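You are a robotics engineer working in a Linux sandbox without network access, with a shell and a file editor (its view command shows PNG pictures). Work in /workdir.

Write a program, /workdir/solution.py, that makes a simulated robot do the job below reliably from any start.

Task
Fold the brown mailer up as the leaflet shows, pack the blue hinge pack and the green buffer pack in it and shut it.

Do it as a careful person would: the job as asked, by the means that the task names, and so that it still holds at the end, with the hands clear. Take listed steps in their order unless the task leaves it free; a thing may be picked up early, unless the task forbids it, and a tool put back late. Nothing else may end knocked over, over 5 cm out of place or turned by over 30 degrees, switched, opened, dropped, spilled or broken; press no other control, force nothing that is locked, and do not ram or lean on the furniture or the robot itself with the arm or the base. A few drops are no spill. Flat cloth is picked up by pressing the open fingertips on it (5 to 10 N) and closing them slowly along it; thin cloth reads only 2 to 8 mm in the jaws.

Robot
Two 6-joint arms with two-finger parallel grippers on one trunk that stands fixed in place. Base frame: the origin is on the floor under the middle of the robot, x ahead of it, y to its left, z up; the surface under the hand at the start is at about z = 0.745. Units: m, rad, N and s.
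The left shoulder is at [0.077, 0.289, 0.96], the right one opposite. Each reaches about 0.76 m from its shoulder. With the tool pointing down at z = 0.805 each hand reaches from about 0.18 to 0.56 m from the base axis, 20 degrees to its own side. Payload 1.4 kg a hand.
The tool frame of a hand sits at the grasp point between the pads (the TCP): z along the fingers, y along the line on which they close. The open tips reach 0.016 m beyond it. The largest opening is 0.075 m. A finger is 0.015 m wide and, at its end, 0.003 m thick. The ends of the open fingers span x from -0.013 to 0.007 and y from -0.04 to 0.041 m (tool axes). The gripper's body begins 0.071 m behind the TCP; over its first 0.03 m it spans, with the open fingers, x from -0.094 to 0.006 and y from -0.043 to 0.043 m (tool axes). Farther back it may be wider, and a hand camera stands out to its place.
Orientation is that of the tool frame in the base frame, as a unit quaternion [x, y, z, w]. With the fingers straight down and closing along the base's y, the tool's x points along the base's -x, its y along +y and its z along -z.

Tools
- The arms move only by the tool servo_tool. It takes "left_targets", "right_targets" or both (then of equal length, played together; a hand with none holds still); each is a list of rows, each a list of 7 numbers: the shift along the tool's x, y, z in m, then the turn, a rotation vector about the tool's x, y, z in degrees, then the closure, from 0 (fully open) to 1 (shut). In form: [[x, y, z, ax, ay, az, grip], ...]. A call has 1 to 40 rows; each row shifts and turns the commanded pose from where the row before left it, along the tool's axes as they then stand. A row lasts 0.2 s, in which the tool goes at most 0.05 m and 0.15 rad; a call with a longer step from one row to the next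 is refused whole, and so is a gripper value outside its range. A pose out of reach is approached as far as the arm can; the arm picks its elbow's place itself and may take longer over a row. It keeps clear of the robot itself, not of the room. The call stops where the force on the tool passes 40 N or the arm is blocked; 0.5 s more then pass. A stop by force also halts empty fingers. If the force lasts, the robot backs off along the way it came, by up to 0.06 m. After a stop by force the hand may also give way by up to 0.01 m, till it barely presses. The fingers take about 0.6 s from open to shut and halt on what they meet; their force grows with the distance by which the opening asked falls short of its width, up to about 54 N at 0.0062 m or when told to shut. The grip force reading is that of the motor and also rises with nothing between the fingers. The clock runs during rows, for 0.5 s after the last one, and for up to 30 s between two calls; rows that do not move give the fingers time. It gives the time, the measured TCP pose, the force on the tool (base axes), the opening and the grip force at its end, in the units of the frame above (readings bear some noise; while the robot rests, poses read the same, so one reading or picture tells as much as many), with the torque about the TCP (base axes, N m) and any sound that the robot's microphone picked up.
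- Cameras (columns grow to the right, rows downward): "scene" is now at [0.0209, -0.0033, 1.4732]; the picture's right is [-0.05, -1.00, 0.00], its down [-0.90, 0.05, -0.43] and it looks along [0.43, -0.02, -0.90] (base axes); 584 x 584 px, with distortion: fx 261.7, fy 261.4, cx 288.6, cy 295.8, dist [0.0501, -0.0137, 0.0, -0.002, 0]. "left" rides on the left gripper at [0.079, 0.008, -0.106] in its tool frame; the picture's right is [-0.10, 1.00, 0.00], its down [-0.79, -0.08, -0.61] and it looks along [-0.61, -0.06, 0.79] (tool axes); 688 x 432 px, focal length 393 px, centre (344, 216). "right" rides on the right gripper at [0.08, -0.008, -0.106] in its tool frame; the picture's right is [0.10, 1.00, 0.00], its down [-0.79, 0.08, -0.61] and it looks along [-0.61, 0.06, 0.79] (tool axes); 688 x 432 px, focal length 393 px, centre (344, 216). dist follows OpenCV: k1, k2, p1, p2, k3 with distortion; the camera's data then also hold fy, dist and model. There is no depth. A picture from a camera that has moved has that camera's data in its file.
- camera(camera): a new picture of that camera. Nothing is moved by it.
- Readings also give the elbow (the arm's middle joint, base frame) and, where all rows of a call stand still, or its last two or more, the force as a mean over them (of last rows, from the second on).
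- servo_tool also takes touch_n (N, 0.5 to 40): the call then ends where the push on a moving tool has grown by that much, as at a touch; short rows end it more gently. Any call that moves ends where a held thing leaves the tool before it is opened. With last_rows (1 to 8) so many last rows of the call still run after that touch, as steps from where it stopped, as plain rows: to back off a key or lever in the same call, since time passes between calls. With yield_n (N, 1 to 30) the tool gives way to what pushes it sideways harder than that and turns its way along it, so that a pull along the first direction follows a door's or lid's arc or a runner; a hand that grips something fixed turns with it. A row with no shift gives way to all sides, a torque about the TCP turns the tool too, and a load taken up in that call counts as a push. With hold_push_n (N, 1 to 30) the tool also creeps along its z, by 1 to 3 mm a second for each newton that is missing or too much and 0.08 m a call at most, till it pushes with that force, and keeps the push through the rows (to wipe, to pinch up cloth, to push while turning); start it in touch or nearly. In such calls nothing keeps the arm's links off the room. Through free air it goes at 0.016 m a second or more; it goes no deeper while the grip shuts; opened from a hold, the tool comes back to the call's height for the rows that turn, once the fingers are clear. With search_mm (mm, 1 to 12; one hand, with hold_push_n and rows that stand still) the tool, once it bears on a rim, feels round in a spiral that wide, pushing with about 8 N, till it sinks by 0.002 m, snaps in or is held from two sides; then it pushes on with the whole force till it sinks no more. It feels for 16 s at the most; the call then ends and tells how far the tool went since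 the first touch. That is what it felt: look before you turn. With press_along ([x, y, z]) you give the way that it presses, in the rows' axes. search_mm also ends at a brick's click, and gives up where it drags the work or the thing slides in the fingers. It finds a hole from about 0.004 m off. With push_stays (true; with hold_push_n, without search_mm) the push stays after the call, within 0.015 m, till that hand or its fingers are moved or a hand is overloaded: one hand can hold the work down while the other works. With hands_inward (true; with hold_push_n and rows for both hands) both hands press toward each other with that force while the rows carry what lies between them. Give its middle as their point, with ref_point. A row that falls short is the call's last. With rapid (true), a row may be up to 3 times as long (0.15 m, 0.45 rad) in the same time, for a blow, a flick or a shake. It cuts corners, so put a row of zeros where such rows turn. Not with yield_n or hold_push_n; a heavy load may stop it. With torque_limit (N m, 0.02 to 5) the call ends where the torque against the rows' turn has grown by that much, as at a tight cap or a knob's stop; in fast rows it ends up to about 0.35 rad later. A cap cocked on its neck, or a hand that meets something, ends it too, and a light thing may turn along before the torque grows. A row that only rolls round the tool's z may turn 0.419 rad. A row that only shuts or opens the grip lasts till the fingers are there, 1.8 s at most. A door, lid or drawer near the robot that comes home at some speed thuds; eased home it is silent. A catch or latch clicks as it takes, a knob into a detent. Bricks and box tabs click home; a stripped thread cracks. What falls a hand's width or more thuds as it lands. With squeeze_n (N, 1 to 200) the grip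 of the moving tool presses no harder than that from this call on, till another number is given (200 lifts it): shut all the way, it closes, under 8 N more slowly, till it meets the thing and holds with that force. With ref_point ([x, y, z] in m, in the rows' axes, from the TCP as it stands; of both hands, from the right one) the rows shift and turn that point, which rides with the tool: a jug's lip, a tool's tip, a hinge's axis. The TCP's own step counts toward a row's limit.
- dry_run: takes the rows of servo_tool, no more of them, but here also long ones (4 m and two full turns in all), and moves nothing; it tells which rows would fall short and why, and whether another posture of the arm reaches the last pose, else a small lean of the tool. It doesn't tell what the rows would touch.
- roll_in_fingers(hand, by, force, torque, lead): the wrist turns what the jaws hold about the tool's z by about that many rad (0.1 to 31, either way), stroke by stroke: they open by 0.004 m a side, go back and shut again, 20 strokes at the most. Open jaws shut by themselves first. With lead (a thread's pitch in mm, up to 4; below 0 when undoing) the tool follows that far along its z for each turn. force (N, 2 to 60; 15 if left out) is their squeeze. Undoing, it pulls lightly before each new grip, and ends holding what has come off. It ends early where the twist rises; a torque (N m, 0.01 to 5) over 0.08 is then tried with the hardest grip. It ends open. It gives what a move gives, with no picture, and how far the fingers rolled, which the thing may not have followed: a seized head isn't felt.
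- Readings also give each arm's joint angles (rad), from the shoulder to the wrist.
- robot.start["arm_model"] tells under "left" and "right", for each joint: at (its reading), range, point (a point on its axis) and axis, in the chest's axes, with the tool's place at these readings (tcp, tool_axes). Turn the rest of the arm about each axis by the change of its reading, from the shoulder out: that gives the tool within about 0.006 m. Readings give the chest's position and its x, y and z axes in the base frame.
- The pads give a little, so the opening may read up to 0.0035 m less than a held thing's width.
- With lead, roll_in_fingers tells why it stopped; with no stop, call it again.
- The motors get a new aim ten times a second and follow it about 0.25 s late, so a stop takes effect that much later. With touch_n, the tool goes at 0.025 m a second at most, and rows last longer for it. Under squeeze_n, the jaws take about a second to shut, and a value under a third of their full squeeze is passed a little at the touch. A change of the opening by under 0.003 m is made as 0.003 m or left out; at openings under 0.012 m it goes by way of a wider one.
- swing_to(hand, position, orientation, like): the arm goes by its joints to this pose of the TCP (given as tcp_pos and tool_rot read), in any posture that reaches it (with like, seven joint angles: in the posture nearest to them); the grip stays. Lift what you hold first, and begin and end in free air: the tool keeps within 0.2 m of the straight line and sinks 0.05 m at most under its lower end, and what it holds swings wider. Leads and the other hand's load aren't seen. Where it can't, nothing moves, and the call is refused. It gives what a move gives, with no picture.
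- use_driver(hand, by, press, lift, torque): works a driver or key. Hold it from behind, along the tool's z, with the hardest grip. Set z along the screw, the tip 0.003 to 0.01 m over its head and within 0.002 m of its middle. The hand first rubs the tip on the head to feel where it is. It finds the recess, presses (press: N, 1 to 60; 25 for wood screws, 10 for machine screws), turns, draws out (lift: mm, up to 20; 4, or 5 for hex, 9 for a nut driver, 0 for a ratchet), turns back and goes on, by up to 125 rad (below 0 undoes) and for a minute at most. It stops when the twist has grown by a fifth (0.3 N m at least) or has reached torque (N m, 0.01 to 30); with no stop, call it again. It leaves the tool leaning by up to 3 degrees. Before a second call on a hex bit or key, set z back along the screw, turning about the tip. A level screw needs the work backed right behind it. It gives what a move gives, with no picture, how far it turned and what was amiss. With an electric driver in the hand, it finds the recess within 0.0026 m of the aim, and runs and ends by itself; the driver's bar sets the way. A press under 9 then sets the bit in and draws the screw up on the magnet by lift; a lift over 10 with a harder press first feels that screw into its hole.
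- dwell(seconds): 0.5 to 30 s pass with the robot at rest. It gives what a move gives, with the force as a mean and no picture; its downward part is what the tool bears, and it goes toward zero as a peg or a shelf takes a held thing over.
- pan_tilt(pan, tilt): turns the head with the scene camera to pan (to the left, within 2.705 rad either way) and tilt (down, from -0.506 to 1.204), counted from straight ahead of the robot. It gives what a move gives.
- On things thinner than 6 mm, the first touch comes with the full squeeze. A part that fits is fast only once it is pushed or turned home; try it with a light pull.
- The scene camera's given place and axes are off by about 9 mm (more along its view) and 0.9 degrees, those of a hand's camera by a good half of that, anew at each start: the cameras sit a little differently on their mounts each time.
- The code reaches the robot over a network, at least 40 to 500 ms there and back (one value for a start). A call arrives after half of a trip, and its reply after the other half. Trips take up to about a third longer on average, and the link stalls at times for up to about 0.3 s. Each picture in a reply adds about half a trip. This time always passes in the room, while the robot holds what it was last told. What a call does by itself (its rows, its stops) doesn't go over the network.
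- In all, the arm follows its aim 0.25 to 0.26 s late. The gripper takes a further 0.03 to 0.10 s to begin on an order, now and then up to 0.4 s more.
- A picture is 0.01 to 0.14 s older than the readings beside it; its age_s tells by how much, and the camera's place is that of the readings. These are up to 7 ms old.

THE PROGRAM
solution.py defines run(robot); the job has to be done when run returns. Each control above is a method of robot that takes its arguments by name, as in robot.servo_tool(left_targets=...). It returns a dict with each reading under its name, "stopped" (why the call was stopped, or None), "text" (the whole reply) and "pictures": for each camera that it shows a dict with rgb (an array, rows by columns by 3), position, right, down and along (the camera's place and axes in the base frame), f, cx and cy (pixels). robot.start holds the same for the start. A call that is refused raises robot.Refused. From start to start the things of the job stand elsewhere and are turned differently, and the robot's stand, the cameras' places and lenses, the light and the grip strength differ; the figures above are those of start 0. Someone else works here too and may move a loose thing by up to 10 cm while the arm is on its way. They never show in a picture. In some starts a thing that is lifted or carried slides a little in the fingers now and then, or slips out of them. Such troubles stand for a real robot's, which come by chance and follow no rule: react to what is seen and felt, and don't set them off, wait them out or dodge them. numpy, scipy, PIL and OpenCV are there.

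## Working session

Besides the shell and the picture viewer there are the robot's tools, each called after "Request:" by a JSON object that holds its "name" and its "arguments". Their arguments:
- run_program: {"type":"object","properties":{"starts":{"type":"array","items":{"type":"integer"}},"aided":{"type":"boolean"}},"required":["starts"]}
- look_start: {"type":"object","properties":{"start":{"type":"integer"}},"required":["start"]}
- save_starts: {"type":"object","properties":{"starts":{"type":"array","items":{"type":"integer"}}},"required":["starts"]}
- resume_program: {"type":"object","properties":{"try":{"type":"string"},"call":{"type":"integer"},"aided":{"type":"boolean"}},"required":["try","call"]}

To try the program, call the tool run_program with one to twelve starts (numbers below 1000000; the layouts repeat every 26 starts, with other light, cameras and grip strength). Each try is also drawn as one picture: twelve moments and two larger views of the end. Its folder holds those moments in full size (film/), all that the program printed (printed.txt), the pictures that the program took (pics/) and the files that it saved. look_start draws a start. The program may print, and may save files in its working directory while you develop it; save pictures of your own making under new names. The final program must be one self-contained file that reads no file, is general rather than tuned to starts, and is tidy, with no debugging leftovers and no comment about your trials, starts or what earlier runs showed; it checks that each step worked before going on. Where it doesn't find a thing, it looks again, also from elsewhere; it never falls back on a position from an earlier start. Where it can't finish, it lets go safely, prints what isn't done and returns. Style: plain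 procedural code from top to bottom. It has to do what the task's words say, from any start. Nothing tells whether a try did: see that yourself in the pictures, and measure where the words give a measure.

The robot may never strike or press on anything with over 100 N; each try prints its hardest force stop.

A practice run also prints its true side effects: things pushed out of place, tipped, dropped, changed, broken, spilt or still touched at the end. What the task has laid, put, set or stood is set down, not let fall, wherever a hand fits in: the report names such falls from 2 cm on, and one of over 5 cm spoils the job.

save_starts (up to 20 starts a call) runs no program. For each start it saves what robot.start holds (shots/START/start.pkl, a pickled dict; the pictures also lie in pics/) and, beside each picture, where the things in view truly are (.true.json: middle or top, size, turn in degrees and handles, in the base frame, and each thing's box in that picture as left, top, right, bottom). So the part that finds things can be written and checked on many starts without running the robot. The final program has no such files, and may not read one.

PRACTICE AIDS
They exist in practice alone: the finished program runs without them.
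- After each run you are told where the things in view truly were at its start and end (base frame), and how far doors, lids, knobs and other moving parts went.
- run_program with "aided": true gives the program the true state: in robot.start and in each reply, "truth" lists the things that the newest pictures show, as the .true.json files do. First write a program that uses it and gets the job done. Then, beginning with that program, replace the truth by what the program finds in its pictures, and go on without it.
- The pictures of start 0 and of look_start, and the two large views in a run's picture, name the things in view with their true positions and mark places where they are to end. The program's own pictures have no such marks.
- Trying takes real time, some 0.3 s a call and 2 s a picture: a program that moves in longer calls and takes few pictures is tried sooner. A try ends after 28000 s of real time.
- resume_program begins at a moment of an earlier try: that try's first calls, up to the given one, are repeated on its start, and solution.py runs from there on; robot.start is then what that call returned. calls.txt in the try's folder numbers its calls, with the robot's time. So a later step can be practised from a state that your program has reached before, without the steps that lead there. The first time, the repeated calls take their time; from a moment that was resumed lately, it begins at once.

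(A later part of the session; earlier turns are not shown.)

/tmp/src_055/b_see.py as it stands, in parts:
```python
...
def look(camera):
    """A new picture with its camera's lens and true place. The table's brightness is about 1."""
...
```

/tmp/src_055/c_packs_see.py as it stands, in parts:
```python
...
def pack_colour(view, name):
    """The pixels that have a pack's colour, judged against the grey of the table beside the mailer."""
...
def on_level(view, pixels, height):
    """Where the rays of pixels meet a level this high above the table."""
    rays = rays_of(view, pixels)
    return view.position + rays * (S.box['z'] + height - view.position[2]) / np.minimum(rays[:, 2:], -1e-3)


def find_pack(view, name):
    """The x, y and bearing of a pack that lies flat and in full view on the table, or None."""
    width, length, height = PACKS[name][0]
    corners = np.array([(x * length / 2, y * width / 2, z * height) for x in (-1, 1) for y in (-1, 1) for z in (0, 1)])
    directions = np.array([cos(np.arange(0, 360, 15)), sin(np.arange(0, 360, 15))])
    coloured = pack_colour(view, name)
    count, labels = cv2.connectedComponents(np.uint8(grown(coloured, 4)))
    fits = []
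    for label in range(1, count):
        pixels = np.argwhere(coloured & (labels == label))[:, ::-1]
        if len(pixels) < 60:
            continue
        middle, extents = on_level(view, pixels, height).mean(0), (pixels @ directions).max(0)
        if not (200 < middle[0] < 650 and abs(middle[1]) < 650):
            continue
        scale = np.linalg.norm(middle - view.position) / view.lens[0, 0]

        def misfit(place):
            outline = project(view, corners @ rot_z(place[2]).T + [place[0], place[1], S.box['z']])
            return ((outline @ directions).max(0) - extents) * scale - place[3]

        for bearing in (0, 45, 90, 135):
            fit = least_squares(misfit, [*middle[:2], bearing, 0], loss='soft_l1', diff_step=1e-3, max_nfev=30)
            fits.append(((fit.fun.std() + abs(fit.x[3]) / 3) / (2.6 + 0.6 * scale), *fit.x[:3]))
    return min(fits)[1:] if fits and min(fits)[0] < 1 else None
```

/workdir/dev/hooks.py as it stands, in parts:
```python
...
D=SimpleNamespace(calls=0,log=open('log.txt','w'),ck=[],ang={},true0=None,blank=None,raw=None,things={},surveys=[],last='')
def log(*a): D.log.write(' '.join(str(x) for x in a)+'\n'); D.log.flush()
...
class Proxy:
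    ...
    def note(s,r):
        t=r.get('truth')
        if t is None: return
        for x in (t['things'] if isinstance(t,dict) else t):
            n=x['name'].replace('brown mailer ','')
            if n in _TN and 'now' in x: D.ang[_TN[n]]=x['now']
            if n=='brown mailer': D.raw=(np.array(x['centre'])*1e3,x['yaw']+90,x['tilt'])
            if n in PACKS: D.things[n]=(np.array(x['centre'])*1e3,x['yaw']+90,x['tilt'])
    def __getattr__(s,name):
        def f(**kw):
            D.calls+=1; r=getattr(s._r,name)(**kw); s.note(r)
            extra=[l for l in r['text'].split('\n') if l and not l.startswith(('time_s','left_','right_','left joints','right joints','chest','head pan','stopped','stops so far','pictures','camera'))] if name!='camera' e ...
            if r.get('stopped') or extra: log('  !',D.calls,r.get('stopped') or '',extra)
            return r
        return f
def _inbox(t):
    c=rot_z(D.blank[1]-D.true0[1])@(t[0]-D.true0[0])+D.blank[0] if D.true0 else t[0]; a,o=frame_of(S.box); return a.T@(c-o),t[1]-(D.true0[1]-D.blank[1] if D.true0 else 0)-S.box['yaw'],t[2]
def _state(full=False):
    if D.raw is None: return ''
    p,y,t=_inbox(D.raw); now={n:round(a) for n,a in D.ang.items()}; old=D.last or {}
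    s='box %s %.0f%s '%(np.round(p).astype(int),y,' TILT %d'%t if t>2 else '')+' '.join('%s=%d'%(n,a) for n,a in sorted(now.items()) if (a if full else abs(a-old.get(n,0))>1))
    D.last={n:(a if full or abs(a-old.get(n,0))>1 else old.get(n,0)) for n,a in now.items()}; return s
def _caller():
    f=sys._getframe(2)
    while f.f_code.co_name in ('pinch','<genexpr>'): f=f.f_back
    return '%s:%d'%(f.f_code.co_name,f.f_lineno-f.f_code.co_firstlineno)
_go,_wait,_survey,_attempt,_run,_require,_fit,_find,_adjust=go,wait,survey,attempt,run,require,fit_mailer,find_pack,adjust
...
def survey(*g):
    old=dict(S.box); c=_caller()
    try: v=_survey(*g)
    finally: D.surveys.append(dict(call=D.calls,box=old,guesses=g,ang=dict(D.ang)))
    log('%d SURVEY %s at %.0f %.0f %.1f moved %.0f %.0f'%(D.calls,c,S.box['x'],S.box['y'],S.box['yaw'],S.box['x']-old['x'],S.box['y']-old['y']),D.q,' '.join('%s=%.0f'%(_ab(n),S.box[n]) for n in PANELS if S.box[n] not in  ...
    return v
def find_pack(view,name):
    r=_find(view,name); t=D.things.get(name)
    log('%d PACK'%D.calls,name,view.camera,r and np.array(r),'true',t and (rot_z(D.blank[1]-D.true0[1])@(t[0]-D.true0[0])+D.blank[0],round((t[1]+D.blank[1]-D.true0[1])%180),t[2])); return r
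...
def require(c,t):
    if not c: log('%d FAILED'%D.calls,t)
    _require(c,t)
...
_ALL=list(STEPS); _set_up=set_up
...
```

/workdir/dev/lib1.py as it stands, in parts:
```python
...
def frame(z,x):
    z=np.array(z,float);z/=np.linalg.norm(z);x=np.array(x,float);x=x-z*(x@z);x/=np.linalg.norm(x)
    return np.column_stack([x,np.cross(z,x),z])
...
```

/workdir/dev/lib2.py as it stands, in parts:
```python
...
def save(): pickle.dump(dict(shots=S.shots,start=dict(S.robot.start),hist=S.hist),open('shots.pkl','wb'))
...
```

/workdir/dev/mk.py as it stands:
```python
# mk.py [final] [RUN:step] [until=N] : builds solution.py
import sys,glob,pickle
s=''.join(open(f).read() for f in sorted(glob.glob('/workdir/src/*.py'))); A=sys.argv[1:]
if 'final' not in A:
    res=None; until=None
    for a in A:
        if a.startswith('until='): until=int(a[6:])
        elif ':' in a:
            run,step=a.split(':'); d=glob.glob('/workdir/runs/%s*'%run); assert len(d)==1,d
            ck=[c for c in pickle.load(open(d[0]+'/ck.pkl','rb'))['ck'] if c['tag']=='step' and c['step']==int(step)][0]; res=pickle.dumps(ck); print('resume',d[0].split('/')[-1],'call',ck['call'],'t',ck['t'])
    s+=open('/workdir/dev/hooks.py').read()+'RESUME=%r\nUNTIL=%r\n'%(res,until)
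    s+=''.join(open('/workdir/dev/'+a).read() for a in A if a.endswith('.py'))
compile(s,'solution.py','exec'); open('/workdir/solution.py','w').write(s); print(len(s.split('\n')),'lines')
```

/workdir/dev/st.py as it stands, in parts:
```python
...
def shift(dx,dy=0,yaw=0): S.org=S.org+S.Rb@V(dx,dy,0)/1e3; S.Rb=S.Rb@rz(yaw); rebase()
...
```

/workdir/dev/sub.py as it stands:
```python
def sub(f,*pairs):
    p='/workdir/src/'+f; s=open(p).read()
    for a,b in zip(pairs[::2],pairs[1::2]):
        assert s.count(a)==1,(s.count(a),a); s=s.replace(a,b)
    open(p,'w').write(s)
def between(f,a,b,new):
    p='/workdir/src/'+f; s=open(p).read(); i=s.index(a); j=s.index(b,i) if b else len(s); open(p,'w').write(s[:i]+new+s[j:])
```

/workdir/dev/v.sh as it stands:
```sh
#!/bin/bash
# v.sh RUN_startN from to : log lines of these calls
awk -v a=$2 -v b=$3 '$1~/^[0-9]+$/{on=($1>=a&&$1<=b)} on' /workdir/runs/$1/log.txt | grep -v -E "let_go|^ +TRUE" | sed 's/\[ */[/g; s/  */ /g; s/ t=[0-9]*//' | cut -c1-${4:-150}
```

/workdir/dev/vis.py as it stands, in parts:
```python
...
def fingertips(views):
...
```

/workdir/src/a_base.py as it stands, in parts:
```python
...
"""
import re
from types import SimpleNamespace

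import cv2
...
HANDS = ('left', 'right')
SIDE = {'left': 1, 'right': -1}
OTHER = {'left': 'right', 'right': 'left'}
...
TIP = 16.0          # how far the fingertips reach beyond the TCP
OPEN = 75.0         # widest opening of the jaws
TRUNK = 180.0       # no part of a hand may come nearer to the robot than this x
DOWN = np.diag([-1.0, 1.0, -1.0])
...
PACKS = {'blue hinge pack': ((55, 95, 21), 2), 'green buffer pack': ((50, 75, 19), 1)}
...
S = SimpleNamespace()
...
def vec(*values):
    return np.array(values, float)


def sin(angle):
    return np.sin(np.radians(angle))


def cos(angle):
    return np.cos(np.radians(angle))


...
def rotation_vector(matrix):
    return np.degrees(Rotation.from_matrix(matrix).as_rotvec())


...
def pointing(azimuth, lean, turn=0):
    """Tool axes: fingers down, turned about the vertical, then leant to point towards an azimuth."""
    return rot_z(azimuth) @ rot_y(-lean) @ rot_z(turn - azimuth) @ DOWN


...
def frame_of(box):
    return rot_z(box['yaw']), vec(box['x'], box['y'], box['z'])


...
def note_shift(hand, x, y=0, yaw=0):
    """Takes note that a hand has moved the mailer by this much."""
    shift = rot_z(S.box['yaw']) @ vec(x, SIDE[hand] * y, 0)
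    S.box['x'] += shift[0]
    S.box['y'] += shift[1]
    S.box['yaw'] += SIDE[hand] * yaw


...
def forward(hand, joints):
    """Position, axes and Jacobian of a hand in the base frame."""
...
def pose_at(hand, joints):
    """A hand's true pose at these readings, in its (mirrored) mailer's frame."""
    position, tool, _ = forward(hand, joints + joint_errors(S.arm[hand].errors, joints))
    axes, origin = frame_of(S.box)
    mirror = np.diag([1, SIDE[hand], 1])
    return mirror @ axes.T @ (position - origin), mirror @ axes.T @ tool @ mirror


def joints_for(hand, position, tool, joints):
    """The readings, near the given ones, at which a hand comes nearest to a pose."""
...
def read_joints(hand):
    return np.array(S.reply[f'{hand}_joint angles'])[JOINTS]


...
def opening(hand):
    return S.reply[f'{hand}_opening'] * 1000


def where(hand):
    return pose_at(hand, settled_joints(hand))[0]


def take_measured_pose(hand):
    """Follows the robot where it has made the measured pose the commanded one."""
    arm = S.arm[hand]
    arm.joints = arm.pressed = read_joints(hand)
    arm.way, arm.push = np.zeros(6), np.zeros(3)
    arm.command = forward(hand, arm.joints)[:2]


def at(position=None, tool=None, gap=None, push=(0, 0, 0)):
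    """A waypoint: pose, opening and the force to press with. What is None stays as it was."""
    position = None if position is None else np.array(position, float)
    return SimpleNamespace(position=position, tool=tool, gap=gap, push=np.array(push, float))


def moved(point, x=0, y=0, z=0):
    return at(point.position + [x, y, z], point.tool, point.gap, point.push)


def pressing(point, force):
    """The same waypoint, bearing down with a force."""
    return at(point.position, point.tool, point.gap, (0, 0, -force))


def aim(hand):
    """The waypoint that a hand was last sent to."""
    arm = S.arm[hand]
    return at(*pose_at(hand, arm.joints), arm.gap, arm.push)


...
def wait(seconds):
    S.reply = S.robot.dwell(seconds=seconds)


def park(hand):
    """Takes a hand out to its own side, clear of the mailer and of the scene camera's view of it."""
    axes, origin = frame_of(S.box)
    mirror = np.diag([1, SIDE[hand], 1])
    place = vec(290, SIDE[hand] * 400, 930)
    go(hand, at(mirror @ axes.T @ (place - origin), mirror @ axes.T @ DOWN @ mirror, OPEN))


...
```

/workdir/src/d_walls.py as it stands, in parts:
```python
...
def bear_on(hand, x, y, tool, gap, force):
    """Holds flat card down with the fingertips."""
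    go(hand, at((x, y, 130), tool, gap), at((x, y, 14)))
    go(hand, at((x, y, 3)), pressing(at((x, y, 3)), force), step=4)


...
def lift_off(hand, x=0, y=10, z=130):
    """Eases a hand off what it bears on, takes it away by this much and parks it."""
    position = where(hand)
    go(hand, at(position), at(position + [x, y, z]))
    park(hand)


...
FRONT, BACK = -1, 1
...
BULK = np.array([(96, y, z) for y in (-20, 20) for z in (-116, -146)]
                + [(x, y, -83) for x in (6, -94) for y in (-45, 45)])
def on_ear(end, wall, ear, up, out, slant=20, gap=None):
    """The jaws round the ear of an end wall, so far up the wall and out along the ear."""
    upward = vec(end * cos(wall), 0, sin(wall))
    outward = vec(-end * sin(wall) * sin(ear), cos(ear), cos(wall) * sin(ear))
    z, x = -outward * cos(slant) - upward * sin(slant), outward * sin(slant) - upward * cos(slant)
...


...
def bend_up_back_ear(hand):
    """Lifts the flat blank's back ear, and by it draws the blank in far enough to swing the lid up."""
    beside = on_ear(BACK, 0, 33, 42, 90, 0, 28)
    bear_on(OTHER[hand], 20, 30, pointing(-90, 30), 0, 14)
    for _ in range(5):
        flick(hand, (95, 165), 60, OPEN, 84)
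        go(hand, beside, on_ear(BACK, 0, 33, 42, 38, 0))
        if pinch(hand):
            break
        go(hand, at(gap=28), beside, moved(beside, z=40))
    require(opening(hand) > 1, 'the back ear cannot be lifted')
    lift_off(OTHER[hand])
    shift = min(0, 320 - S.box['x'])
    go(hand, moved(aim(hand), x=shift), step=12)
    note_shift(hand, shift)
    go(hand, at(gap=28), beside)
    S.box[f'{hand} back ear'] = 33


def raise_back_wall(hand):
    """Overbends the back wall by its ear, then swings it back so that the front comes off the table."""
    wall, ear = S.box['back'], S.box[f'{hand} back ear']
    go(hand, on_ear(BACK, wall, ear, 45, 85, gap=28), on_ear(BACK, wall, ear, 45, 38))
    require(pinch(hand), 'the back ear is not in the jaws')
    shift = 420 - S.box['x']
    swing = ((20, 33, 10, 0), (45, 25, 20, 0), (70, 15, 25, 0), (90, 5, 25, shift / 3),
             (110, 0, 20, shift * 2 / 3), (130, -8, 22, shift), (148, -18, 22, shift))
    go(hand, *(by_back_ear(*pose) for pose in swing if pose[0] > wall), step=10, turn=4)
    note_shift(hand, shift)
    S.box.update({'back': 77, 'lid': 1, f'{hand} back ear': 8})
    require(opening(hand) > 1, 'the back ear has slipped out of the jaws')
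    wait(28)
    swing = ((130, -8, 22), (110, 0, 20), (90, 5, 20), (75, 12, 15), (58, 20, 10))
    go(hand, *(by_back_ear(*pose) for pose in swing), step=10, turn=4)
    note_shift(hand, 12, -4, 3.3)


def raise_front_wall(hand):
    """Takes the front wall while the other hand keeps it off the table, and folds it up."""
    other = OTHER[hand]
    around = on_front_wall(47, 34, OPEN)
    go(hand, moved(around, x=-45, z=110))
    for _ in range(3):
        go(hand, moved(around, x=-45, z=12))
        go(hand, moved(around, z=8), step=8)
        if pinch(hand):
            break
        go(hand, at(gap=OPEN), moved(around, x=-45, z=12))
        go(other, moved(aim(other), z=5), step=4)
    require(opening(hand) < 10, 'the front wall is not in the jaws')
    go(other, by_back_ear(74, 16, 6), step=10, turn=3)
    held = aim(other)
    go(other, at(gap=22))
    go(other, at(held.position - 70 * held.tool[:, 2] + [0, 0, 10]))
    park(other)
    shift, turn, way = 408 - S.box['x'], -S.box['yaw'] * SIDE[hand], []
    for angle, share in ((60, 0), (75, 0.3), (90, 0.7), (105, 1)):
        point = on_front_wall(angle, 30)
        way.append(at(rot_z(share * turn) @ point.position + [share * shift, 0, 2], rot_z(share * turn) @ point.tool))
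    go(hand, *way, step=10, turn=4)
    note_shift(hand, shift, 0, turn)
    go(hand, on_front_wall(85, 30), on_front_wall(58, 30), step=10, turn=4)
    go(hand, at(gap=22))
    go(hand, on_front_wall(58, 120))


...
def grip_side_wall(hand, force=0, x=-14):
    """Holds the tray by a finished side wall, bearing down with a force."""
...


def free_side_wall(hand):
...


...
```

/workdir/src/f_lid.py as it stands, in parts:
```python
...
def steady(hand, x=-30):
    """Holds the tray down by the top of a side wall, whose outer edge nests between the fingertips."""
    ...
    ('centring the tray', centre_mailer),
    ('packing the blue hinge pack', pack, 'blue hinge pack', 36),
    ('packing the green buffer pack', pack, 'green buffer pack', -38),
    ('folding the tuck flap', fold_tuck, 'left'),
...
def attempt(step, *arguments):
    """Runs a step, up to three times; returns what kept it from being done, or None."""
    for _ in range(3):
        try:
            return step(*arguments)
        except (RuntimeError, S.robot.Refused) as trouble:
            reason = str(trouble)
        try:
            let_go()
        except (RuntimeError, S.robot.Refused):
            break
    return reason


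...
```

```bash
cd /workdir; cat > /tmp/e.py <<'EOF'
import sys; sys.path.insert(0,'/workdir/dev')
from sub import *
between('a_base.py','def take_measured_pose','def at(','''def take_measured_pose(hand):
    """Makes the measured pose the commanded one. Rows are relative, so that pose has to be known."""
    arm = S.arm[hand]
    arm.joints = arm.pressed = read_joints(hand)
    arm.way, arm.push = np.zeros(6), np.zeros(3)
    position, tool = arm.command = forward(hand, arm.joints)[:2]
    with suppress(S.robot.Refused):
        S.reply = S.robot.swing_to(hand=hand, position=((position - TIP * tool[:, 2]) / 1000).tolist(),
                                   orientation=Rotation.from_matrix(tool).as_quat().tolist(),
                                   like=list(S.reply[f'{hand}_joint angles']))


''')
sub('a_base.py','import re\n','import re\nfrom contextlib import suppress\n')
s=open('/workdir/dev/hooks.py').read()
s=s.replace("D.calls+=1; r=getattr(s._r,name)(**kw); s.note(r)","""D.calls+=1
            try: r=getattr(s._r,name)(**kw)
            except s.Refused as e: log('  ! REFUSED',D.calls,name,e); raise
            s.note(r)""")
open('/workdir/dev/hooks.py','w').write(s)
EOF
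python3 /tmp/e.py; cat > dev/x3.py <<'EOF'
def tip_lid(hand):
    def tour(tag):
        for h in HANDS:
            out=[]
            for p,R in (((0,300,150),DOWN),((-50,250,200),pointing(-90,30)),((-100,350,120),pointing(0,25))):
                _go(h,at(p,R)); out.append(np.round(where(h)-aim(h).position,1))
            log(tag,h,*out)
    def tm(h):
        t=S.reply['time_s']; p=where(h); take_measured_pose(h); log('swing',h,S.reply['time_s']-t,p,where(h),S.reply[h+'_ft_force'],opening(h),S.reply[h+'_finger_force'],S.reply['stopped'],_state())
    for h in HANDS: tm(h)
    tour('first')
    survey()
    steady('left',-30)
    grip_side_wall('right',14,-36)
    for h in HANDS: tm(h)
    wait(2)
    for h in HANDS: tm(h)
    free_side_wall('right'); lift_off('left',0,50,60)
    tour('after')
    bear_on('left',0,250,pointing(-90,30),0,14); tm('left'); lift_off('left')
    tour('after')
    raise KeyboardInterrupt
_ALL[13]=(_ALL[13][0],tip_lid,*_ALL[13][2:])
EOF
python3 dev/mk.py 063_start24:13 x3.py
```

```text
resume 063_start24 call 511 t 1323.1
1598 lines
```

Request:
{"name": "resume_program", "arguments": {"try": "063_start24", "call": 511, "aided": true}}

```text
start 24: the program did not end by itself; ended at 1427 s after 45 calls; force stops 0; side effects: none; picture: runs/065_start24/film.png
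truly, at the start (base frame, m): brown mailer middle [0.375, 0.125, 0.746], turned -90.0 degrees; blue hinge pack middle [0.383, 0.48, 0.755], turned -74.0 degrees; brown mailer inside top [0.379, 0.125, 0.748], turned -90.0 degrees; green buffer pack middle [0.447, -0.239, 0.754], turned -84.0 degrees; brown mailer left front ear middle [0.276, 0.26, 0.746], turned to -0.0 degrees (shut 90.0, open 0.0); brown mailer left outer wall middle [0.375, 0.267, 0.746], turned to 0.0 degrees (shut 90.0, open 0.0); brown mailer left wall top middle [0.375, 0.305, 0.746], turned to 0.0 degrees (shut 90.0, open 0.0); brown mailer left inner wall middle [0.375, 0.342, 0.746], turned to 0.0 degrees (shut 90.0, open 0.0); brown mailer front wall middle [0.275, 0.125, 0.746], turned to 0.0 degrees (shut 90.0, open 0.0); brown mailer left back ear middle [0.474, 0.26, 0.746], turned to 0.0 degrees (shut 90.0, open 0.0); brown mailer back wall middle [0.476, 0.125, 0.746], turned to -0.0 degrees (shut 90.0, open 0.0); brown mailer right front ear middle [0.276, -0.01, 0.746], turned to -0.0 degrees (shut 90.0, open 0.0); brown mailer left lid wing middle [0.576, 0.248, 0.746], turned to 0.0 degrees (shut 90.0, open 0.0); brown mailer right outer wall middle [0.375, -0.017, 0.746], turned to 0.0 degrees (shut 90.0, open 0.0); brown mailer lid middle [0.574, 0.125, 0.746], turned to 0.0 degrees (shut 90.0, open 0.0); brown mailer right back ear middle [0.474, -0.01, 0.746], turned to 0.0 degrees (shut 90.0, open 0.0)
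truly, at the end (base frame, m): brown mailer middle [0.422, -0.036, 0.746], turned -84.0 degrees; blue hinge pack middle [0.432, 0.007, 0.758], turned -84.0 degrees; brown mailer inside top [0.426, -0.035, 0.748], turned -84.0 degrees; green buffer pack middle [0.421, -0.066, 0.757], turned -88.0 degrees; brown mailer right wall top middle [0.433, -0.14, 0.815], turned to 83.1 degrees (shut 90.0, open 0.0); brown mailer left wall top middle [0.411, 0.069, 0.815], turned to 89.4 degrees (shut 90.0, open 0.0); brown mailer right outer wall middle [0.434, -0.144, 0.781], turned to 89.6 degrees (shut 90.0, open 0.0); brown mailer right inner wall middle [0.433, -0.136, 0.782], turned to 96.3 degrees (shut 90.0, open 0.0); brown mailer left outer wall middle [0.41, 0.072, 0.781], turned to 89.6 degrees (shut 90.0, open 0.0); brown mailer right lid wing middle [0.478, -0.133, 0.881], turned to 76.5 degrees (shut 90.0, open 0.0); brown mailer left lid wing middle [0.455, 0.067, 0.881], turned to 87.2 degrees (shut 90.0, open 0.0); brown mailer front wall middle [0.356, -0.043, 0.78], turned to 89.5 degrees (shut 90.0, open 0.0); brown mailer tuck flap middle [0.464, -0.031, 0.952], turned to 76.9 degrees (shut 90.0, open 0.0); brown mailer lid middle [0.491, -0.028, 0.879], turned to -1.2 degrees (shut 90.0, open 0.0); brown mailer back wall middle [0.489, -0.028, 0.781], turned to 89.3 degrees (shut 90.0, open 0.0)
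truly, parts that move: brown mailer left front ear turns from 90 (shut) to 0 (open) degrees: -0 at the start, -0 to -0 on the way, -0 at the end; brown mailer left outer wall turns from 90 (shut) to 0 (open) degrees: 0 at the start, 0 to 90.4 on the way, 89.6 at the end; brown mailer left wall top turns from 90 (shut) to 0 (open) degrees: 0 at the start, 0 to 89.4 on the way, 89.4 at the end; brown mailer left inner wall turns from 90 (shut) to 0 (open) degrees: 0 at the start, 0 to 0 on the way, 0 at the end; brown mailer front wall turns from 90 (shut) to 0 (open) degrees: 0 at the start, 0 to 89.5 on the way, 89.5 at the end; brown mailer left back ear turns from 90 (shut) to 0 (open) degrees: 0 at the start, 0 to 0 on the way, 0 at the end; brown mailer back wall turns from 90 (shut) to 0 (open) degrees: -0 at the start, -0 to 90.8 on the way, 89.3 at the end; brown mailer right front ear turns from 90 (shut) to 0 (open) degrees: -0 at the start, -0 to 90 on the way, 89.6 at the end
Traceback (most recent call last):
  File "solution.py", line 1567, in run
    try: _run(Proxy(robot)); log('== END t=%.0f'%S.reply['time_s'],_state(True))
         ~~~~^^^^^^^^^^^^^^
  File "solution.py", line 1475, in run
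    trouble = attempt(*step)
  File "solution.py", line 1555, in attempt
    D.step=[i for i,s in enumerate(_ALL) if s[1:]==(step,*a)][0]; log('== STEP',D.step,step.__name__,*a,'call',D.calls,'t=%.0f'%S.reply['time_s']); checkpoint('step'); r=_attempt(step,*a)
                                                                                                                                                                          ~~~~~~~~^^^^^^^^^
  File "solution.py", line 1462, in attempt
    return step(*arguments)
  File "solution.py", line 1596, in tip_lid
    raise KeyboardInterrupt
KeyboardInterrupt
```

```bash
cd /workdir; cut -c1-220 runs/065*/log.txt | head -40
```

```text
== STEP 13 tip_lid right call 511 t=1323
swing left 1.1000000000001364 [-75.4 432.1 188.3] [-75.5 432.3 188.3] [-1.2, -0.9, 0.7] 74.89999999999999 0.2 None box [-1 -3  0] -1 B=91 F=90 Lid=2 Tuck=75 lI=90 lO=90 lT=89 lW=87 lbe=90 lfe=90 rI=95 rO=90 rT=84 rW=76 r
swing right 1.0 [-196.7  362.4  193.9] [-197.1  362.9  193.9] [-0.8, -0.7, -0.1] 72.6 0.0 None box [-1 -3  0] -1 
first left [ 0.7 -0.6 -0.7] [-0.5  0.9 -0.2] [0.9 0.2 2. ]
first right [-0.8 -0.6 -0.4] [ 0.2 -0.3  0. ] [-0.5  0.2  1.7]
522 SURVEY tip_lid:11 at 430 -13 8.9 moved -0 -0 q=0.79 miss=1018 extra=49 F=88 B=91 Lid=1 Tuck=76 lW=86 rW=88 
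      TRUE box [-1 -3  0] -0 B=91 F=90 Lid=2 Tuck=75 lI=90 lO=90 lT=89 lW=87 lbe=90 lfe=90 rI=95 rO=90 rT=84 rW=76 rbe=90 rfe=90
523 t=1351 l steady:4 [-32 107  85] e [-2  1 -1] 0 F [0 1 2] op 5  | box [-1 -3  0] -0 
524 t=1353 l steady:5 [-33 108  71] e [-3  2  0] 1 F [ 0  1 10] op 5  | box [-1 -3  0] -0 
525 t=1355 l steady:7 [-42 111  61] e [-12   5 -10] 3 F [ 2 -2 24] op 6  | box [-1 -3  1] -0 
526 t=1359 r grip_side_wall:2 [-26 101  55] e [10 -3 10] 3 F [-2  0  6] op 29  | box [-1 -3  0] -0 B=89 Lid=4 Tuck=129
527 t=1361 r grip_side_wall:3 [-26 109  54] e [10  4  9] 3 F [-2 -2  6] op 9  | box [ 0 -3  0] -0 Lid=1
528 t=1362 r grip_side_wall:4 [-28 111  53] e [8 6 8] 3 F [-4 -2 22] op 9  | box [ 0 -3  0] -0 
swing left 1.1000000000001364 [-40.7 111.2  61.3] [-32.6 104.8  72.1] [-1.0, 1.2, 5.4] 4.8 0.0 None box [ 0 -3  0] -0 
swing right 1.0 [-28.  110.9  53.3] [-25.4 108.5  54.4] [-1.7, -1.0, 3.2] 9.0 55.8 None box [ 0 -3  0] 1 
531   wait 2 | box [ 0 -3  1] 1 
swing left 1.0 [-33.2 105.1  72.4] [-32.6 104.7  73.3] [-1.0, 1.4, 1.7] 4.5 0.0 None box [ 0 -3  1] 1 
swing right 0.8999999999998636 [-25.2 109.3  54.4] [-25.3 109.   54.4] [0.2, -1.4, -0.1] 9.0 56.3 None box [ 0 -3  1] 1 
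534 t=1370 r free_side_wall:1 [-25 109  54] e [0 0 0] 0 F [-1 -1 -1] op 9  | box [ 0 -3  1] 1 
535 t=1371 r free_side_wall:2 [-25 109  54] e [0 0 0] 0 F [-1  0  0] op 30  | box [ 0 -3  0] 1 
536 t=1373 r lift_off:3 [-43 108 158] e [2 0 4] 1 F [ 0 -1 -1] op 30  | box [ 1 -4  0] 1 Lid=-1 Tuck=77
538 t=1378 l lift_off:3 [-33 155 136] e [0 1 2] 1 F [0 0 0] op 5  | box [ 1 -4  0] 1 
after left [2.6 0.1 0.2] [-0.7  0.7  0.6] [-1.  -0.1  0.5]
after right [-1.8  1.7 -0.4] [-0.4 -0.9 -1. ] [ 0.6 -0.1  2. ]
546 t=1403 l bear_on:2 [ -2 250  12] e [-2  0 -2] 0 F [0 0 0] op 0  | box [ 1 -4  0] 1 
547 t=1405 l bear_on:3 [ -2 253  -1] e [-2  3 -4] 1 F [-1 -1 14] op 0  | box [ 1 -4  0] 1 
swing left 0.900000000000091 [ -2.4 252.5  -1.2] [ -2.1 249.2   2.5] [-0.8, -0.2, 0.1] 0.0 39.9 None box [ 1 -4  0] 1 
549 t=1408 l lift_off:3 [ -2 257 135] e [ 0 -2  3] 0 F [ 0  0 -1] op 0  | box [ 1 -4  0] 1 
after left [ 2.5 -0.6  0.2] [0.  0.2 0.5] [-0.   0.9  1.2]
after right [-1.7  0.5  0.7] [-0.9 -0.4 -0.1] [-0.2  1.4  2.5]
Traceback (most recent call last):
  File "solution.py", line 1567, in run
    try: _run(Proxy(robot)); log('== END t=%.0f'%S.reply['time_s'],_state(True))
         ~~~~^^^^^^^^^^^^^^
  File "solution.py", line 1475, in run
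    trouble = attempt(*step)
  File "solution.py", line 1555, in attempt
    D.step=[i for i,s in enumerate(_ALL) if s[1:]==(step,*a)][0]; log('== STEP',D.step,step.__name__,*a,'call',D.calls,'t=%.0f'%S.reply['time_s']); checkpoint('step'); r=_attempt(step,*a)
                                                                                                                                                                          ~~~~~~~~^^^^^^^^^
  File "solution.py", line 1462, in attempt
```

```bash
cd /workdir; python3 -c "
from PIL import Image
a=[Image.open('runs/061_start4/pics/%s.png'%n).convert('RGB') for n in ('359_right','363_right','373_right')]+[Image.open('runs/061_start4/pics/347_scene.png').convert('RGB').resize((432,432))]
m=Image.new('RGB',(1376,864))
for i,x in enumerate(a): m.paste(x,((i%2)*688,(i//2)*432))
m.save('/tmp/v.png')"
```

```text
(no output)
```

View /tmp/v.png

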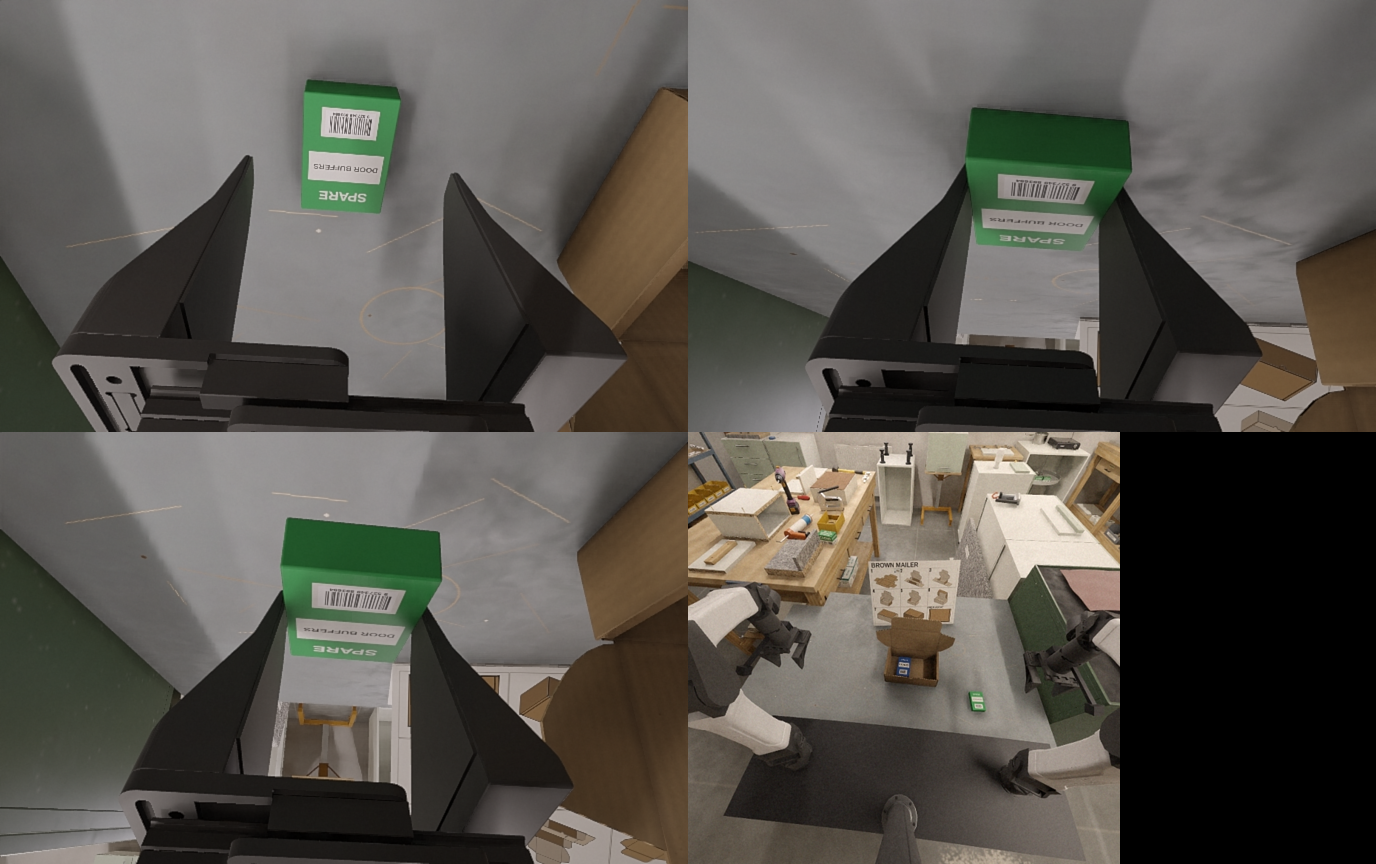

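```bash
cd /workdir; grep -n "lfe=" runs/063_start19/log.txt | grep -v TRUE | cut -c1-170; ls runs/063_start19/film; dev/v.sh 063_start19 215 262 140
```

```text
66:98 t=246 l crease_front_wall:11 [-38 -39  35] e [-10   1   2] 2 F [-6  1  5] op 0  | box [1 0 0] -0 F=136 lfe=-1
67:99   wait 10 | box [1 0 0] -0 lfe=-3 rfe=-3
68:100 t=258 l crease_front_wall:13 [-100  -42  121] e [ 0 -2  1] 0 F [ 0  0 -1] op 0  | box [1 0 1] -0 F=81 lfe=-1 rfe=-1
78:113 t=289 l push_in_ear:5 [-34  79  32] e [3 2 0] 1 F [ 2  1 -1] op 0  | box [ 0 -1  0] -0 F=76 lfe=126
80:115 t=296 l push_in_ear:8 [-33 177  72] e [ 0 -1  0] 0 F [-2  0 -1] op 0  | box [ 0 -1  0] -0 lfe=71
88:127 SURVEY fold_ears:8 at 407 35 0.6 moved 1 -0 q=0.78 miss=1 extra=4 F=79 B=73 Lid=1 lfe=70 lbe=72 rbe=8 
91:130 SURVEY fold_ears:1 at 407 35 0.6 moved -0 -0 q=0.77 miss=1 extra=5 F=79 B=72 Lid=1 lfe=70 lbe=72 rbe=8 
106:148 SURVEY fold_ears:8 at 406 36 0.5 moved -1 1 q=0.80 miss=0 extra=6 F=79 B=72 Lid=1 lfe=70 lbe=72 rfe=70 rbe=71 
109:151 SURVEY survey_side:3 at 406 36 0.5 moved -0 -0 q=0.81 miss=0 extra=6 F=79 B=72 Lid=1 lfe=70 lbe=72 rfe=70 rbe=71 rO=-1 rT=1 rI=1 
132:176 t=464 l clamp_ears:4 [ -6 100  52] e [ -6   8 -16] 6 F [ 2  1 20] op 24  | box [2 6 1] 1 B=91 F=92 lbe=67 lfe=63 rO=90 rT=47 rbe=90
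155:202 SURVEY survey_side:3 at 402 33 1.0 moved -4 -3 q=0.86 miss=1 extra=5 F=88 B=87 Lid=1 lfe=70 lbe=72 
162:209 SURVEY survey_side:3 at 402 33 1.0 moved 0 0 q=0.86 miss=1 extra=2 F=88 B=87 Lid=1 lfe=70 lbe=72 
166:212 SURVEY survey_side:3 at 402 33 1.3 moved -0 -0 q=0.85 miss=1 extra=0 F=88 B=87 Lid=1 lfe=70 lbe=72 lO=0 lT=1 lI=1 
389:== END t=1168 box [ 0 -1  0] -0 B=91 F=89 Lid=91 Tuck=89 lI=90 lO=90 lT=90 lW=93 lbe=90 lfe=63 rI=93 rO=90 rT=86 rW=90 rbe=90 rfe=90
00_0s.png
01_80s.png
02_177s.png
03_289s.png
04_486s.png
05_600s.png
06_748s.png
07_821s.png
08_950s.png
09_1024s.png
10_1085s.png
11_1168s.png
215 r grip_side_wall:4 [-17 106 41] e [-3 2 -4] 1 F [0 0 16] op 9 | box [0 1 1] -0 
216 l overbend_ear:4 [-46 145 43] e [-1 0 1] 0 F [1 1 0] op 0 | box [0 1 0] -0 
217 l overbend_ear:5 [-44 67 44] e [3 3 2] 1 F [2 0 1] op 0 | box [0 1 1] -0 
218 wait 8 | box [0 1 1] -0 
219 l overbend_ear:7 [-24 146 115] e [1 0 2] 1 F [0 0 -1] op 0 | box [0 1 1] -0 
220 l overbend_ear:4 [45 145 44] e [-1 0 1] 1 F [0 0 1] op 0 | box [0 1 0] -0 
221 l overbend_ear:5 [42 68 38] e [-5 4 -4] 1 F [-2 2 0] op 0 | box [0 1 1] -0 lbe=154
222 wait 8 | box [0 1 1] -0 
223 l overbend_ear:7 [24 145 116] e [-1 -2 3] 0 F [0 0 0] op 0 | box [0 1 1] -0 lbe=92
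224 l flick:11 [0 238 18] e [0 0 1] 0 F [0 0 1] op 30 | box [0 1 1] -0 
225 l flick:12 [-2 240 4] e [-2 2 -2] 1 F [2 0 3] op 30 | box [0 1 0] -0 
226 l flick:14 [-2 233 4] e [-2 24 -1] 5 F [0 7 4] op 30 | box [0 1 1] -0 
228 l flick:16 [-1 218 53] e [-1 23 -2] 5 F [0 5 -1] op 30 | box [0 -2 0] -0 lI=13 lO=8 lT=14
230 l flick:21 [-1 191 65] e [-1 13 -1] 4 F [-1 3 0] op 30 | box [0 -2 0] -0 lI=16 lT=38
231 wait 2 | box [0 -2 0] -0 
232 l flick:23 [-1 259 82] e [-1 1 2] 0 F [0 0 -1] op 30 | box [0 -2 0] -0 lI=4 lO=0 lT=18
233 l lift_strip:4 [-14 205 30] e [0 0 2] 0 F [-1 0 -2] op 60 | box [0 -2 0] -0 
234 l lift_strip:5 [-14 206 30] e [0 1 1] 1 F [0 1 0] op 2 | box [0 -2 1] -0 lI=6 lO=7 lT=23
235 l lift_strip:9 [-12 127 109] e [2 7 -1] 3 F [-2 4 -1] op 2 | box [0 0 3] -0 lI=3 lO=71 lT=17
236 wait 5 | box [0 0 3] -0 
237 l lift_strip:11 [-14 186 77] e [0 0 -1] 1 F [1 -2 1] op 2 | box [0 0 2] -0 lI=1 lO=38 lT=12
238 l lift_strip:12 [-14 186 77] e [0 0 -1] 1 F [-1 -1 1] op 30 | box [0 0 1] -0 
239 l lift_strip:13 [-16 267 91] e [-2 -3 1] 0 F [0 -2 0] op 0 | box [0 0 1] -0 
240 l stand_up_strip:2 [-14 203 46] e [0 -1 2] 0 F [2 1 -2] op 0 | box [0 0 1] -0 
241 l stand_up_strip:4 [-11 93 67] e [3 2 5] 0 F [0 2 -1] op 59 | box [0 0 1] -0 lI=14 lO=90 lT=52
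242 l crease_strip:1 [-7 89 47] e [7 0 5] 1 F [-1 1 3] op 48 | box [0 0 0] -0 lT=98
243 wait 10 | box [0 0 0] -0 
244 l roll_in_strip:3 [-5 98 26] e [9 -5 12] 3 F [-3 7 8] op 22 | box [0 0 1] -0 lI=68 lT=95 lbe=90
245 l roll_in_strip:7 [-5 98 26] e [9 -5 12] 3 F [-3 6 7] op 22 | box [0 0 1] -1 
247 l roll_in_strip:9 [-4 98 33] e [10 -6 5] 3 F [2 2 -1] op 18 | box [0 -1 3] -1 lI=86 lT=82 rT=91
248 l roll_in_strip:10 [-4 98 33] e [10 -6 5] 3 F [1 1 -2] op 18 | box [0 -1 3] -1 
249 l roll_in_strip:11 [-15 99 18] e [-1 -6 3] 2 F [0 0 24] op 18 | box [0 -1 0] -0 lI=88
250 wait 2 | box [0 -1 0] -0 lT=80
251 l roll_in_strip:13 [-4 100 28] e [11 0 11] 2 F [0 3 1] op 18 | box [0 -1 1] -0 lI=92 lT=77
 ! 252 stopped in row 4 (left hand): the held thing left the tool; the commanded pose is now the measured one []
254 l roll_in_strip:16 [-15 105 24] e [-1 0 0] 0 F [0 1 0] op 16 | box [1 -1 1] -0 lI=109 lT=69
255 l roll_in_strip:7 [-15 104 24] e [-1 0 0] 1 F [1 -1 1] op 8 | box [1 -1 1] -0 lI=112
257 l roll_in_strip:9 [-15 104 25] e [-1 0 -3] 0 F [2 -1 -3] op 8 | box [1 -1 1] -0 
258 l roll_in_strip:10 [-15 104 25] e [-1 0 -3] 0 F [2 -1 -1] op 9 | box [1 -1 1] -0 
259 l roll_in_strip:11 [-23 106 16] e [-9 1 0] 2 F [-2 -1 23] op 9 | box [0 -1 0] -0 lI=101 lT=80
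 ! 260 ['heard: click, click']
260 wait 2 | box [0 -1 0] -0 
261 l roll_in_strip:13 [-15 105 22] e [8 -1 7] 1 F [-1 0 2] op 9 | box [0 -1 0] -0 
262 l roll_in_strip:16 [-12 103 26] e [2 -2 2] 0 F [-1 0 -2] op 16 | box [0 -1 1] -0 lI=99
```

```bash
cd /workdir; cat > src/e_packs.py <<'EOF'

# ---------------------------------------------------------------------------------------- the packs

def to_mailer(hand, x, y, bearing):
    """A place on the table and a bearing, from the base frame to a hand's mailer frame."""
    axes, origin = frame_of(S.box)
    return axes.T @ (vec(x, y, S.box['z']) - origin) * [1, SIDE[hand], 1], (bearing - S.box['yaw']) * SIDE[hand]


def can_take(hand, point):
    """Whether a hand reaches a pose, with its bulk clear of the tray and of the upright lid."""
    position, tool = pose_at(hand, joints_for(hand, point.position, point.tool, S.arm[hand].home))
    x, y, z = (BULK @ tool.T + position).T
    return (np.linalg.norm(position - point.position) < 2 and np.linalg.norm(rotation_vector(tool @ point.tool.T)) < 2
            and not np.any((y < 128) & (x > -85) & (z < 90) | (y < 175) & (x > 45)))


def hovering(grasp):
    return at(grasp.position + grasp.tool @ [30, 0, -78], grasp.tool, OPEN)


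def plan_grasp(hand, place, pitch):
    """A pitched grasp across a pack's width that keeps the hand's camera off the robot, or None."""
    x, y, bearing = place
    bearing = (bearing + 90) % 180 - 90
    for heading in (bearing, bearing - np.copysign(180, bearing)):
        middle, azimuth = to_mailer(hand, x, y, heading)
        grasp = at(middle + [0, 0, 7], pointing(azimuth, pitch, azimuth), OPEN)
        camera = x - (96 * cos(pitch) + 162 * sin(pitch)) * cos(heading) - 20 * abs(sin(heading))
        poses = (grasp, moved(grasp, z=70), grasp if pitch else hovering(grasp))
        if camera > TRUNK and abs(heading) < 120 and all(can_take(hand, pose) for pose in poses):
            return grasp
    return None


def drag_pack(hand, start, end, tool):
    """Slides a pack with the shut fingertips on its top; one that leans or stands on edge is laid flat."""
    go(hand, at((start[0], start[1] + 40 * (start[1] > 100), 130), tool, 0), at((*start, 75)))
    for z in range(60, 0, -12):
        go(hand, at((*start, z)), step=5)
        if where(hand)[2] > z + 6:
            break
    go(hand, pressing(at((*start, where(hand)[2])), 5), pressing(at((*end, 20)), 5), step=6)
    go(hand, pressing(at((*(2 * vec(*end) - where(hand)[:2]), 20)), 5), step=4)
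    lift_off(hand, -15, 0, 110)


def search_pack(name):
    """A hand and a place where it can take a pack. One that lies badly is first drawn into the open."""
    for _ in range(3):
        view = survey()
        place, spot = find_pack(view, name), spot_of(view, name)
        for hand in HANDS:
            for x, y in ((330, 330), (470, 330), (400, 450), (300, 200)):
                if place is None and spot is None:
                    go(hand, at(to_mailer(hand, x, SIDE[hand] * y, 0)[0] + [0, 0, 220], pointing(0, 0), OPEN))
                    view = look(hand)
                    place, spot = find_pack(view, name), spot_of(view, name)
            park(hand)
        require(place or spot is not None, f'the {name} is not to be seen')
        x, y = to_mailer('left', *place)[0][:2] if place else spot
        hand = 'left' if y > 0 else 'right'
        if place and abs(y) > 190 and plan_grasp(hand, place, 0):
            return hand, place
        drag_pack(hand, (x, abs(y)), (np.clip(x, -90, -10), 300 if abs(y - 300) > 40 else 370), pointing(-90, 45))
    raise RuntimeError(f'the {name} cannot be taken as it lies')


def look_closely(hand, name, place):
    """A pack's place as the hand's camera sees it from just above; the pack may have been moved."""
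    for _ in range(3):
        upright = plan_grasp(hand, place, 0)
        require(upright, f'the {name} lies out of reach')
        go(hand, moved(hovering(upright), z=50), hovering(upright))
        before, place = place, find_pack(look(hand), name)
        require(place, f'the {name} is not where it was')
        if np.hypot(place[0] - before[0], place[1] - before[1]) < 15:
            break
    return place


def offset_in_jaws(hand, name):
    """Where the middle of the held pack lies from the fingertips."""
    require(abs(opening(hand) - PACKS[name][0][0]) < 6, f'the {name} is not in the jaws')
    place = find_pack(look(hand), name, max(0, where(hand)[2] - 7))
    offset = to_mailer(hand, *place)[0][:2] - where(hand)[:2] if place else np.inf
    require(np.linalg.norm(offset) < 14, f'the {name} sits badly in the jaws')
    return offset


def take_pack(hand, name, grasp):
    require(grasp, f'the {name} lies out of reach')
    go(hand, moved(grasp, z=70), moved(grasp, z=30))
    go(hand, grasp, step=10)
    go(hand, at(gap=0), squeeze_n=20)
    offset_in_jaws(hand, name)


def put_in(name, y):
    """Lays a pack lengthwise in the tray, this far to the left of its middle.

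    The hand is pitched to clear the upright lid. A pack that cannot be taken so is first slid to a better place.
    """
    hand, place = search_pack(name)
    place = look_closely(hand, name, place)
    if plan_grasp(hand, place, 28) is None:
        take_pack(hand, name, plan_grasp(hand, place, 0))
        place = (S.box['x'] - 20, S.box['y'] + SIDE[hand] * np.clip(aim(hand).position[1], 280, 380), S.box['yaw'])
        go(hand, at(to_mailer(hand, *place)[0] + [0, 0, 7], pointing(0, 0)), step=12)
        go(hand, at(gap=OPEN), squeeze_n=200)
        go(hand, moved(aim(hand), z=80))
        place = look_closely(hand, name, place)
    take_pack(hand, name, plan_grasp(hand, place, 28))
    go(hand, moved(aim(hand), z=25), at((-8, max(240, aim(hand).position[1]), 35), pointing(0, 28)), at((-8, 230, 35)))
    spot = vec(4, SIDE[hand] * y) - offset_in_jaws(hand, name)
    go(hand, at((-8, 180, 102)), at((-8, spot[1], 102)))
    require(opening(hand) > 40, f'the {name} has slipped out of the jaws')
    go(hand, at((*spot, 70)), at((*spot, 35)))
    go(hand, at((*(2 * spot - where(hand)[:2]), 9)), step=5)
    go(hand, at(gap=opening(hand) + 10), squeeze_n=200)
    go(hand, moved(aim(hand), x=-19, z=120), moved(aim(hand), x=-30, y=200, z=130))


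def in_tray(spot):
    return spot is not None and (np.abs(spot) < (75, 100)).all()


def pack(name):
    """Gets a pack into its own half of the tray, clear of the walls where the lid's flaps go in."""
    view = survey()
    spot, other = (spot_of(view, each) for each in sorted(PACKS, key=lambda each: each != name))
    y = -np.copysign(38, other[1]) if in_tray(other) else np.copysign(36, 1 if spot is None else spot[1])
    if not in_tray(spot):
        put_in(name, y)
        spot = spot_of(survey(), name)
    for _ in range(2):
        if in_tray(spot) and (spot[0] < -2 or abs(spot[1] - y) > 16):
            hand = 'left' if y > 0 else 'right'
            grip_side_wall(OTHER[hand], 14)
            drag_pack(hand, spot * [1, SIDE[hand]], (10, abs(y)), pointing(0, 28))
            free_side_wall(OTHER[hand])
            spot = spot_of(survey(), name)
    require(in_tray(spot), f'the {name} is not in the tray')
EOF
cat > /tmp/e.py <<'EOF'
import sys; sys.path.insert(0,'/workdir/dev')
from sub import *
sub('c_packs_see.py','''def find_pack(view, name):
    """The x, y and bearing of a pack that lies flat and in full view on the table, or None."""''',
'''def spot_of(view, name):
    """The middle of a pack's colour in the mailer's frame, however the pack lies, or None."""
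    pixels = np.argwhere(pack_colour(view, name))[:, ::-1]
    if len(pixels) == 0:
        return None
    axes, origin = frame_of(S.box)
    points = ((on_level(view, pixels, 20) - origin) @ axes)[:, :2]
    points = points[(np.abs(points) < (200, 520)).all(1)]
    if len(points):
        points = points[np.linalg.norm(points - np.median(points, axis=0), axis=1) < 80]
    return np.percentile(points, (5, 95), axis=0).mean(0) if len(points) > 80 else None


def find_pack(view, name, level=0):
    """The x, y and bearing of a pack that is flat and in full view, so high above the table, or None."""''',
'on_level(view, pixels, height).mean(0)','on_level(view, pixels, level + height).mean(0)',
"[place[0], place[1], S.box['z']])","[place[0], place[1], S.box['z'] + level])")
sub('f_lid.py',"pack, 'blue hinge pack', 36)","pack, 'blue hinge pack')","pack, 'green buffer pack', -38)","pack, 'green buffer pack')",
'''"""Runs a step, up to three times; returns what kept it from being done, or None."""
    for _ in range(3):''','''"""Runs a step, up to five times; returns what kept it from being done, or None."""
    for _ in range(5):''')
sub('d_walls.py','beside = on_ear(BACK, 0, 33, 42, 90, 0, 28)','beside = on_ear(BACK, 0, 36, 42, 90, 0, 38)',
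'go(hand, beside, on_ear(BACK, 0, 33, 42, 38, 0))','go(hand, beside, on_ear(BACK, 0, 36, 42, 38, 0))',
'go(hand, at(gap=28), beside, moved(beside, z=40))','go(hand, at(gap=38), beside, moved(beside, z=40))',
'''    go(hand, at(gap=28), beside)
    S.box[f'{hand} back ear'] = 33''','''    go(hand, at(gap=38), beside)
    S.box[f'{hand} back ear'] = 36''',
'on_ear(BACK, wall, ear, 45, 85, gap=28)','on_ear(BACK, wall, ear, 45, 85, gap=38)',
'''    shift, turn, way = 408 - S.box['x'], -S.box['yaw'] * SIDE[hand], []''',
'''    shift = vec(408 - S.box['x'], SIDE[hand] * (np.clip(S.box['y'], -130, 130) - S.box['y']), 0)
    turn, way = -S.box['yaw'] * SIDE[hand], []''',
'point.position + [share * shift, 0, 2]','point.position + share * shift + [0, 0, 2]',
'note_shift(hand, shift, 0, turn)','note_shift(hand, *shift[:2], turn)')
s=open('/workdir/dev/hooks.py').read()
s=s.replace("""def find_pack(view,name):
    r=_find(view,name);""","""def find_pack(view,name,level=0):
    r=_find(view,name,level);""")
s+='''_spot,_oij=spot_of,offset_in_jaws
def spot_of(v,n):
    r=_spot(v,n); t=D.things.get(n); log('%d SPOT'%D.calls,n[:5],r,'true',t and '%s %.0f %.0f'%_inbox(t)); return r
def offset_in_jaws(h,n):
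    r=_oij(h,n); t=D.things.get(n); log('%d INJAWS'%D.calls,r,'true',t and _inbox(t)[0]*[1,SIDE[h],1]-where(h),t and t[2]); return r
'''
open('/workdir/dev/hooks.py','w').write(s)
EOF
python3 /tmp/e.py
cat > dev/x4.py <<'EOF'
# deliberate drops, to try the recovery
DROPS=[(20,165,60),(0,60,102),(5,125,102),(-8,10,102)]
_go2=go; _put=put_in
def go(hand,*way,**kw):
    f=sys._getframe(1)
    if f.f_code.co_name=='put_in' and len(way)==2 and way[0].position is not None and way[0].position[1]==180 and DROPS:
        d=DROPS.pop(0); log('DROP',d); _go2(hand,at((-8,180,d[2])),at(d)); _go2(hand,at(gap=75),squeeze_n=200); _go2(hand,at((-8,d[1],110)))
        raise RuntimeError('dropped')
    _go2(hand,*way,**kw)
EOF
python3 dev/mk.py 063_start20:8 until=10 x4.py
```

```text
resume 063_start20 call 281 t 759.7
1640 lines
```

```bash
cd /workdir; sed -i "s/in ('pinch','<genexpr>')/in ('pinch','<genexpr>','go')/" dev/hooks.py; python3 dev/mk.py 063_start20:8 until=10 x4.py
```

```text
resume 063_start20 call 281 t 759.7
1640 lines
```

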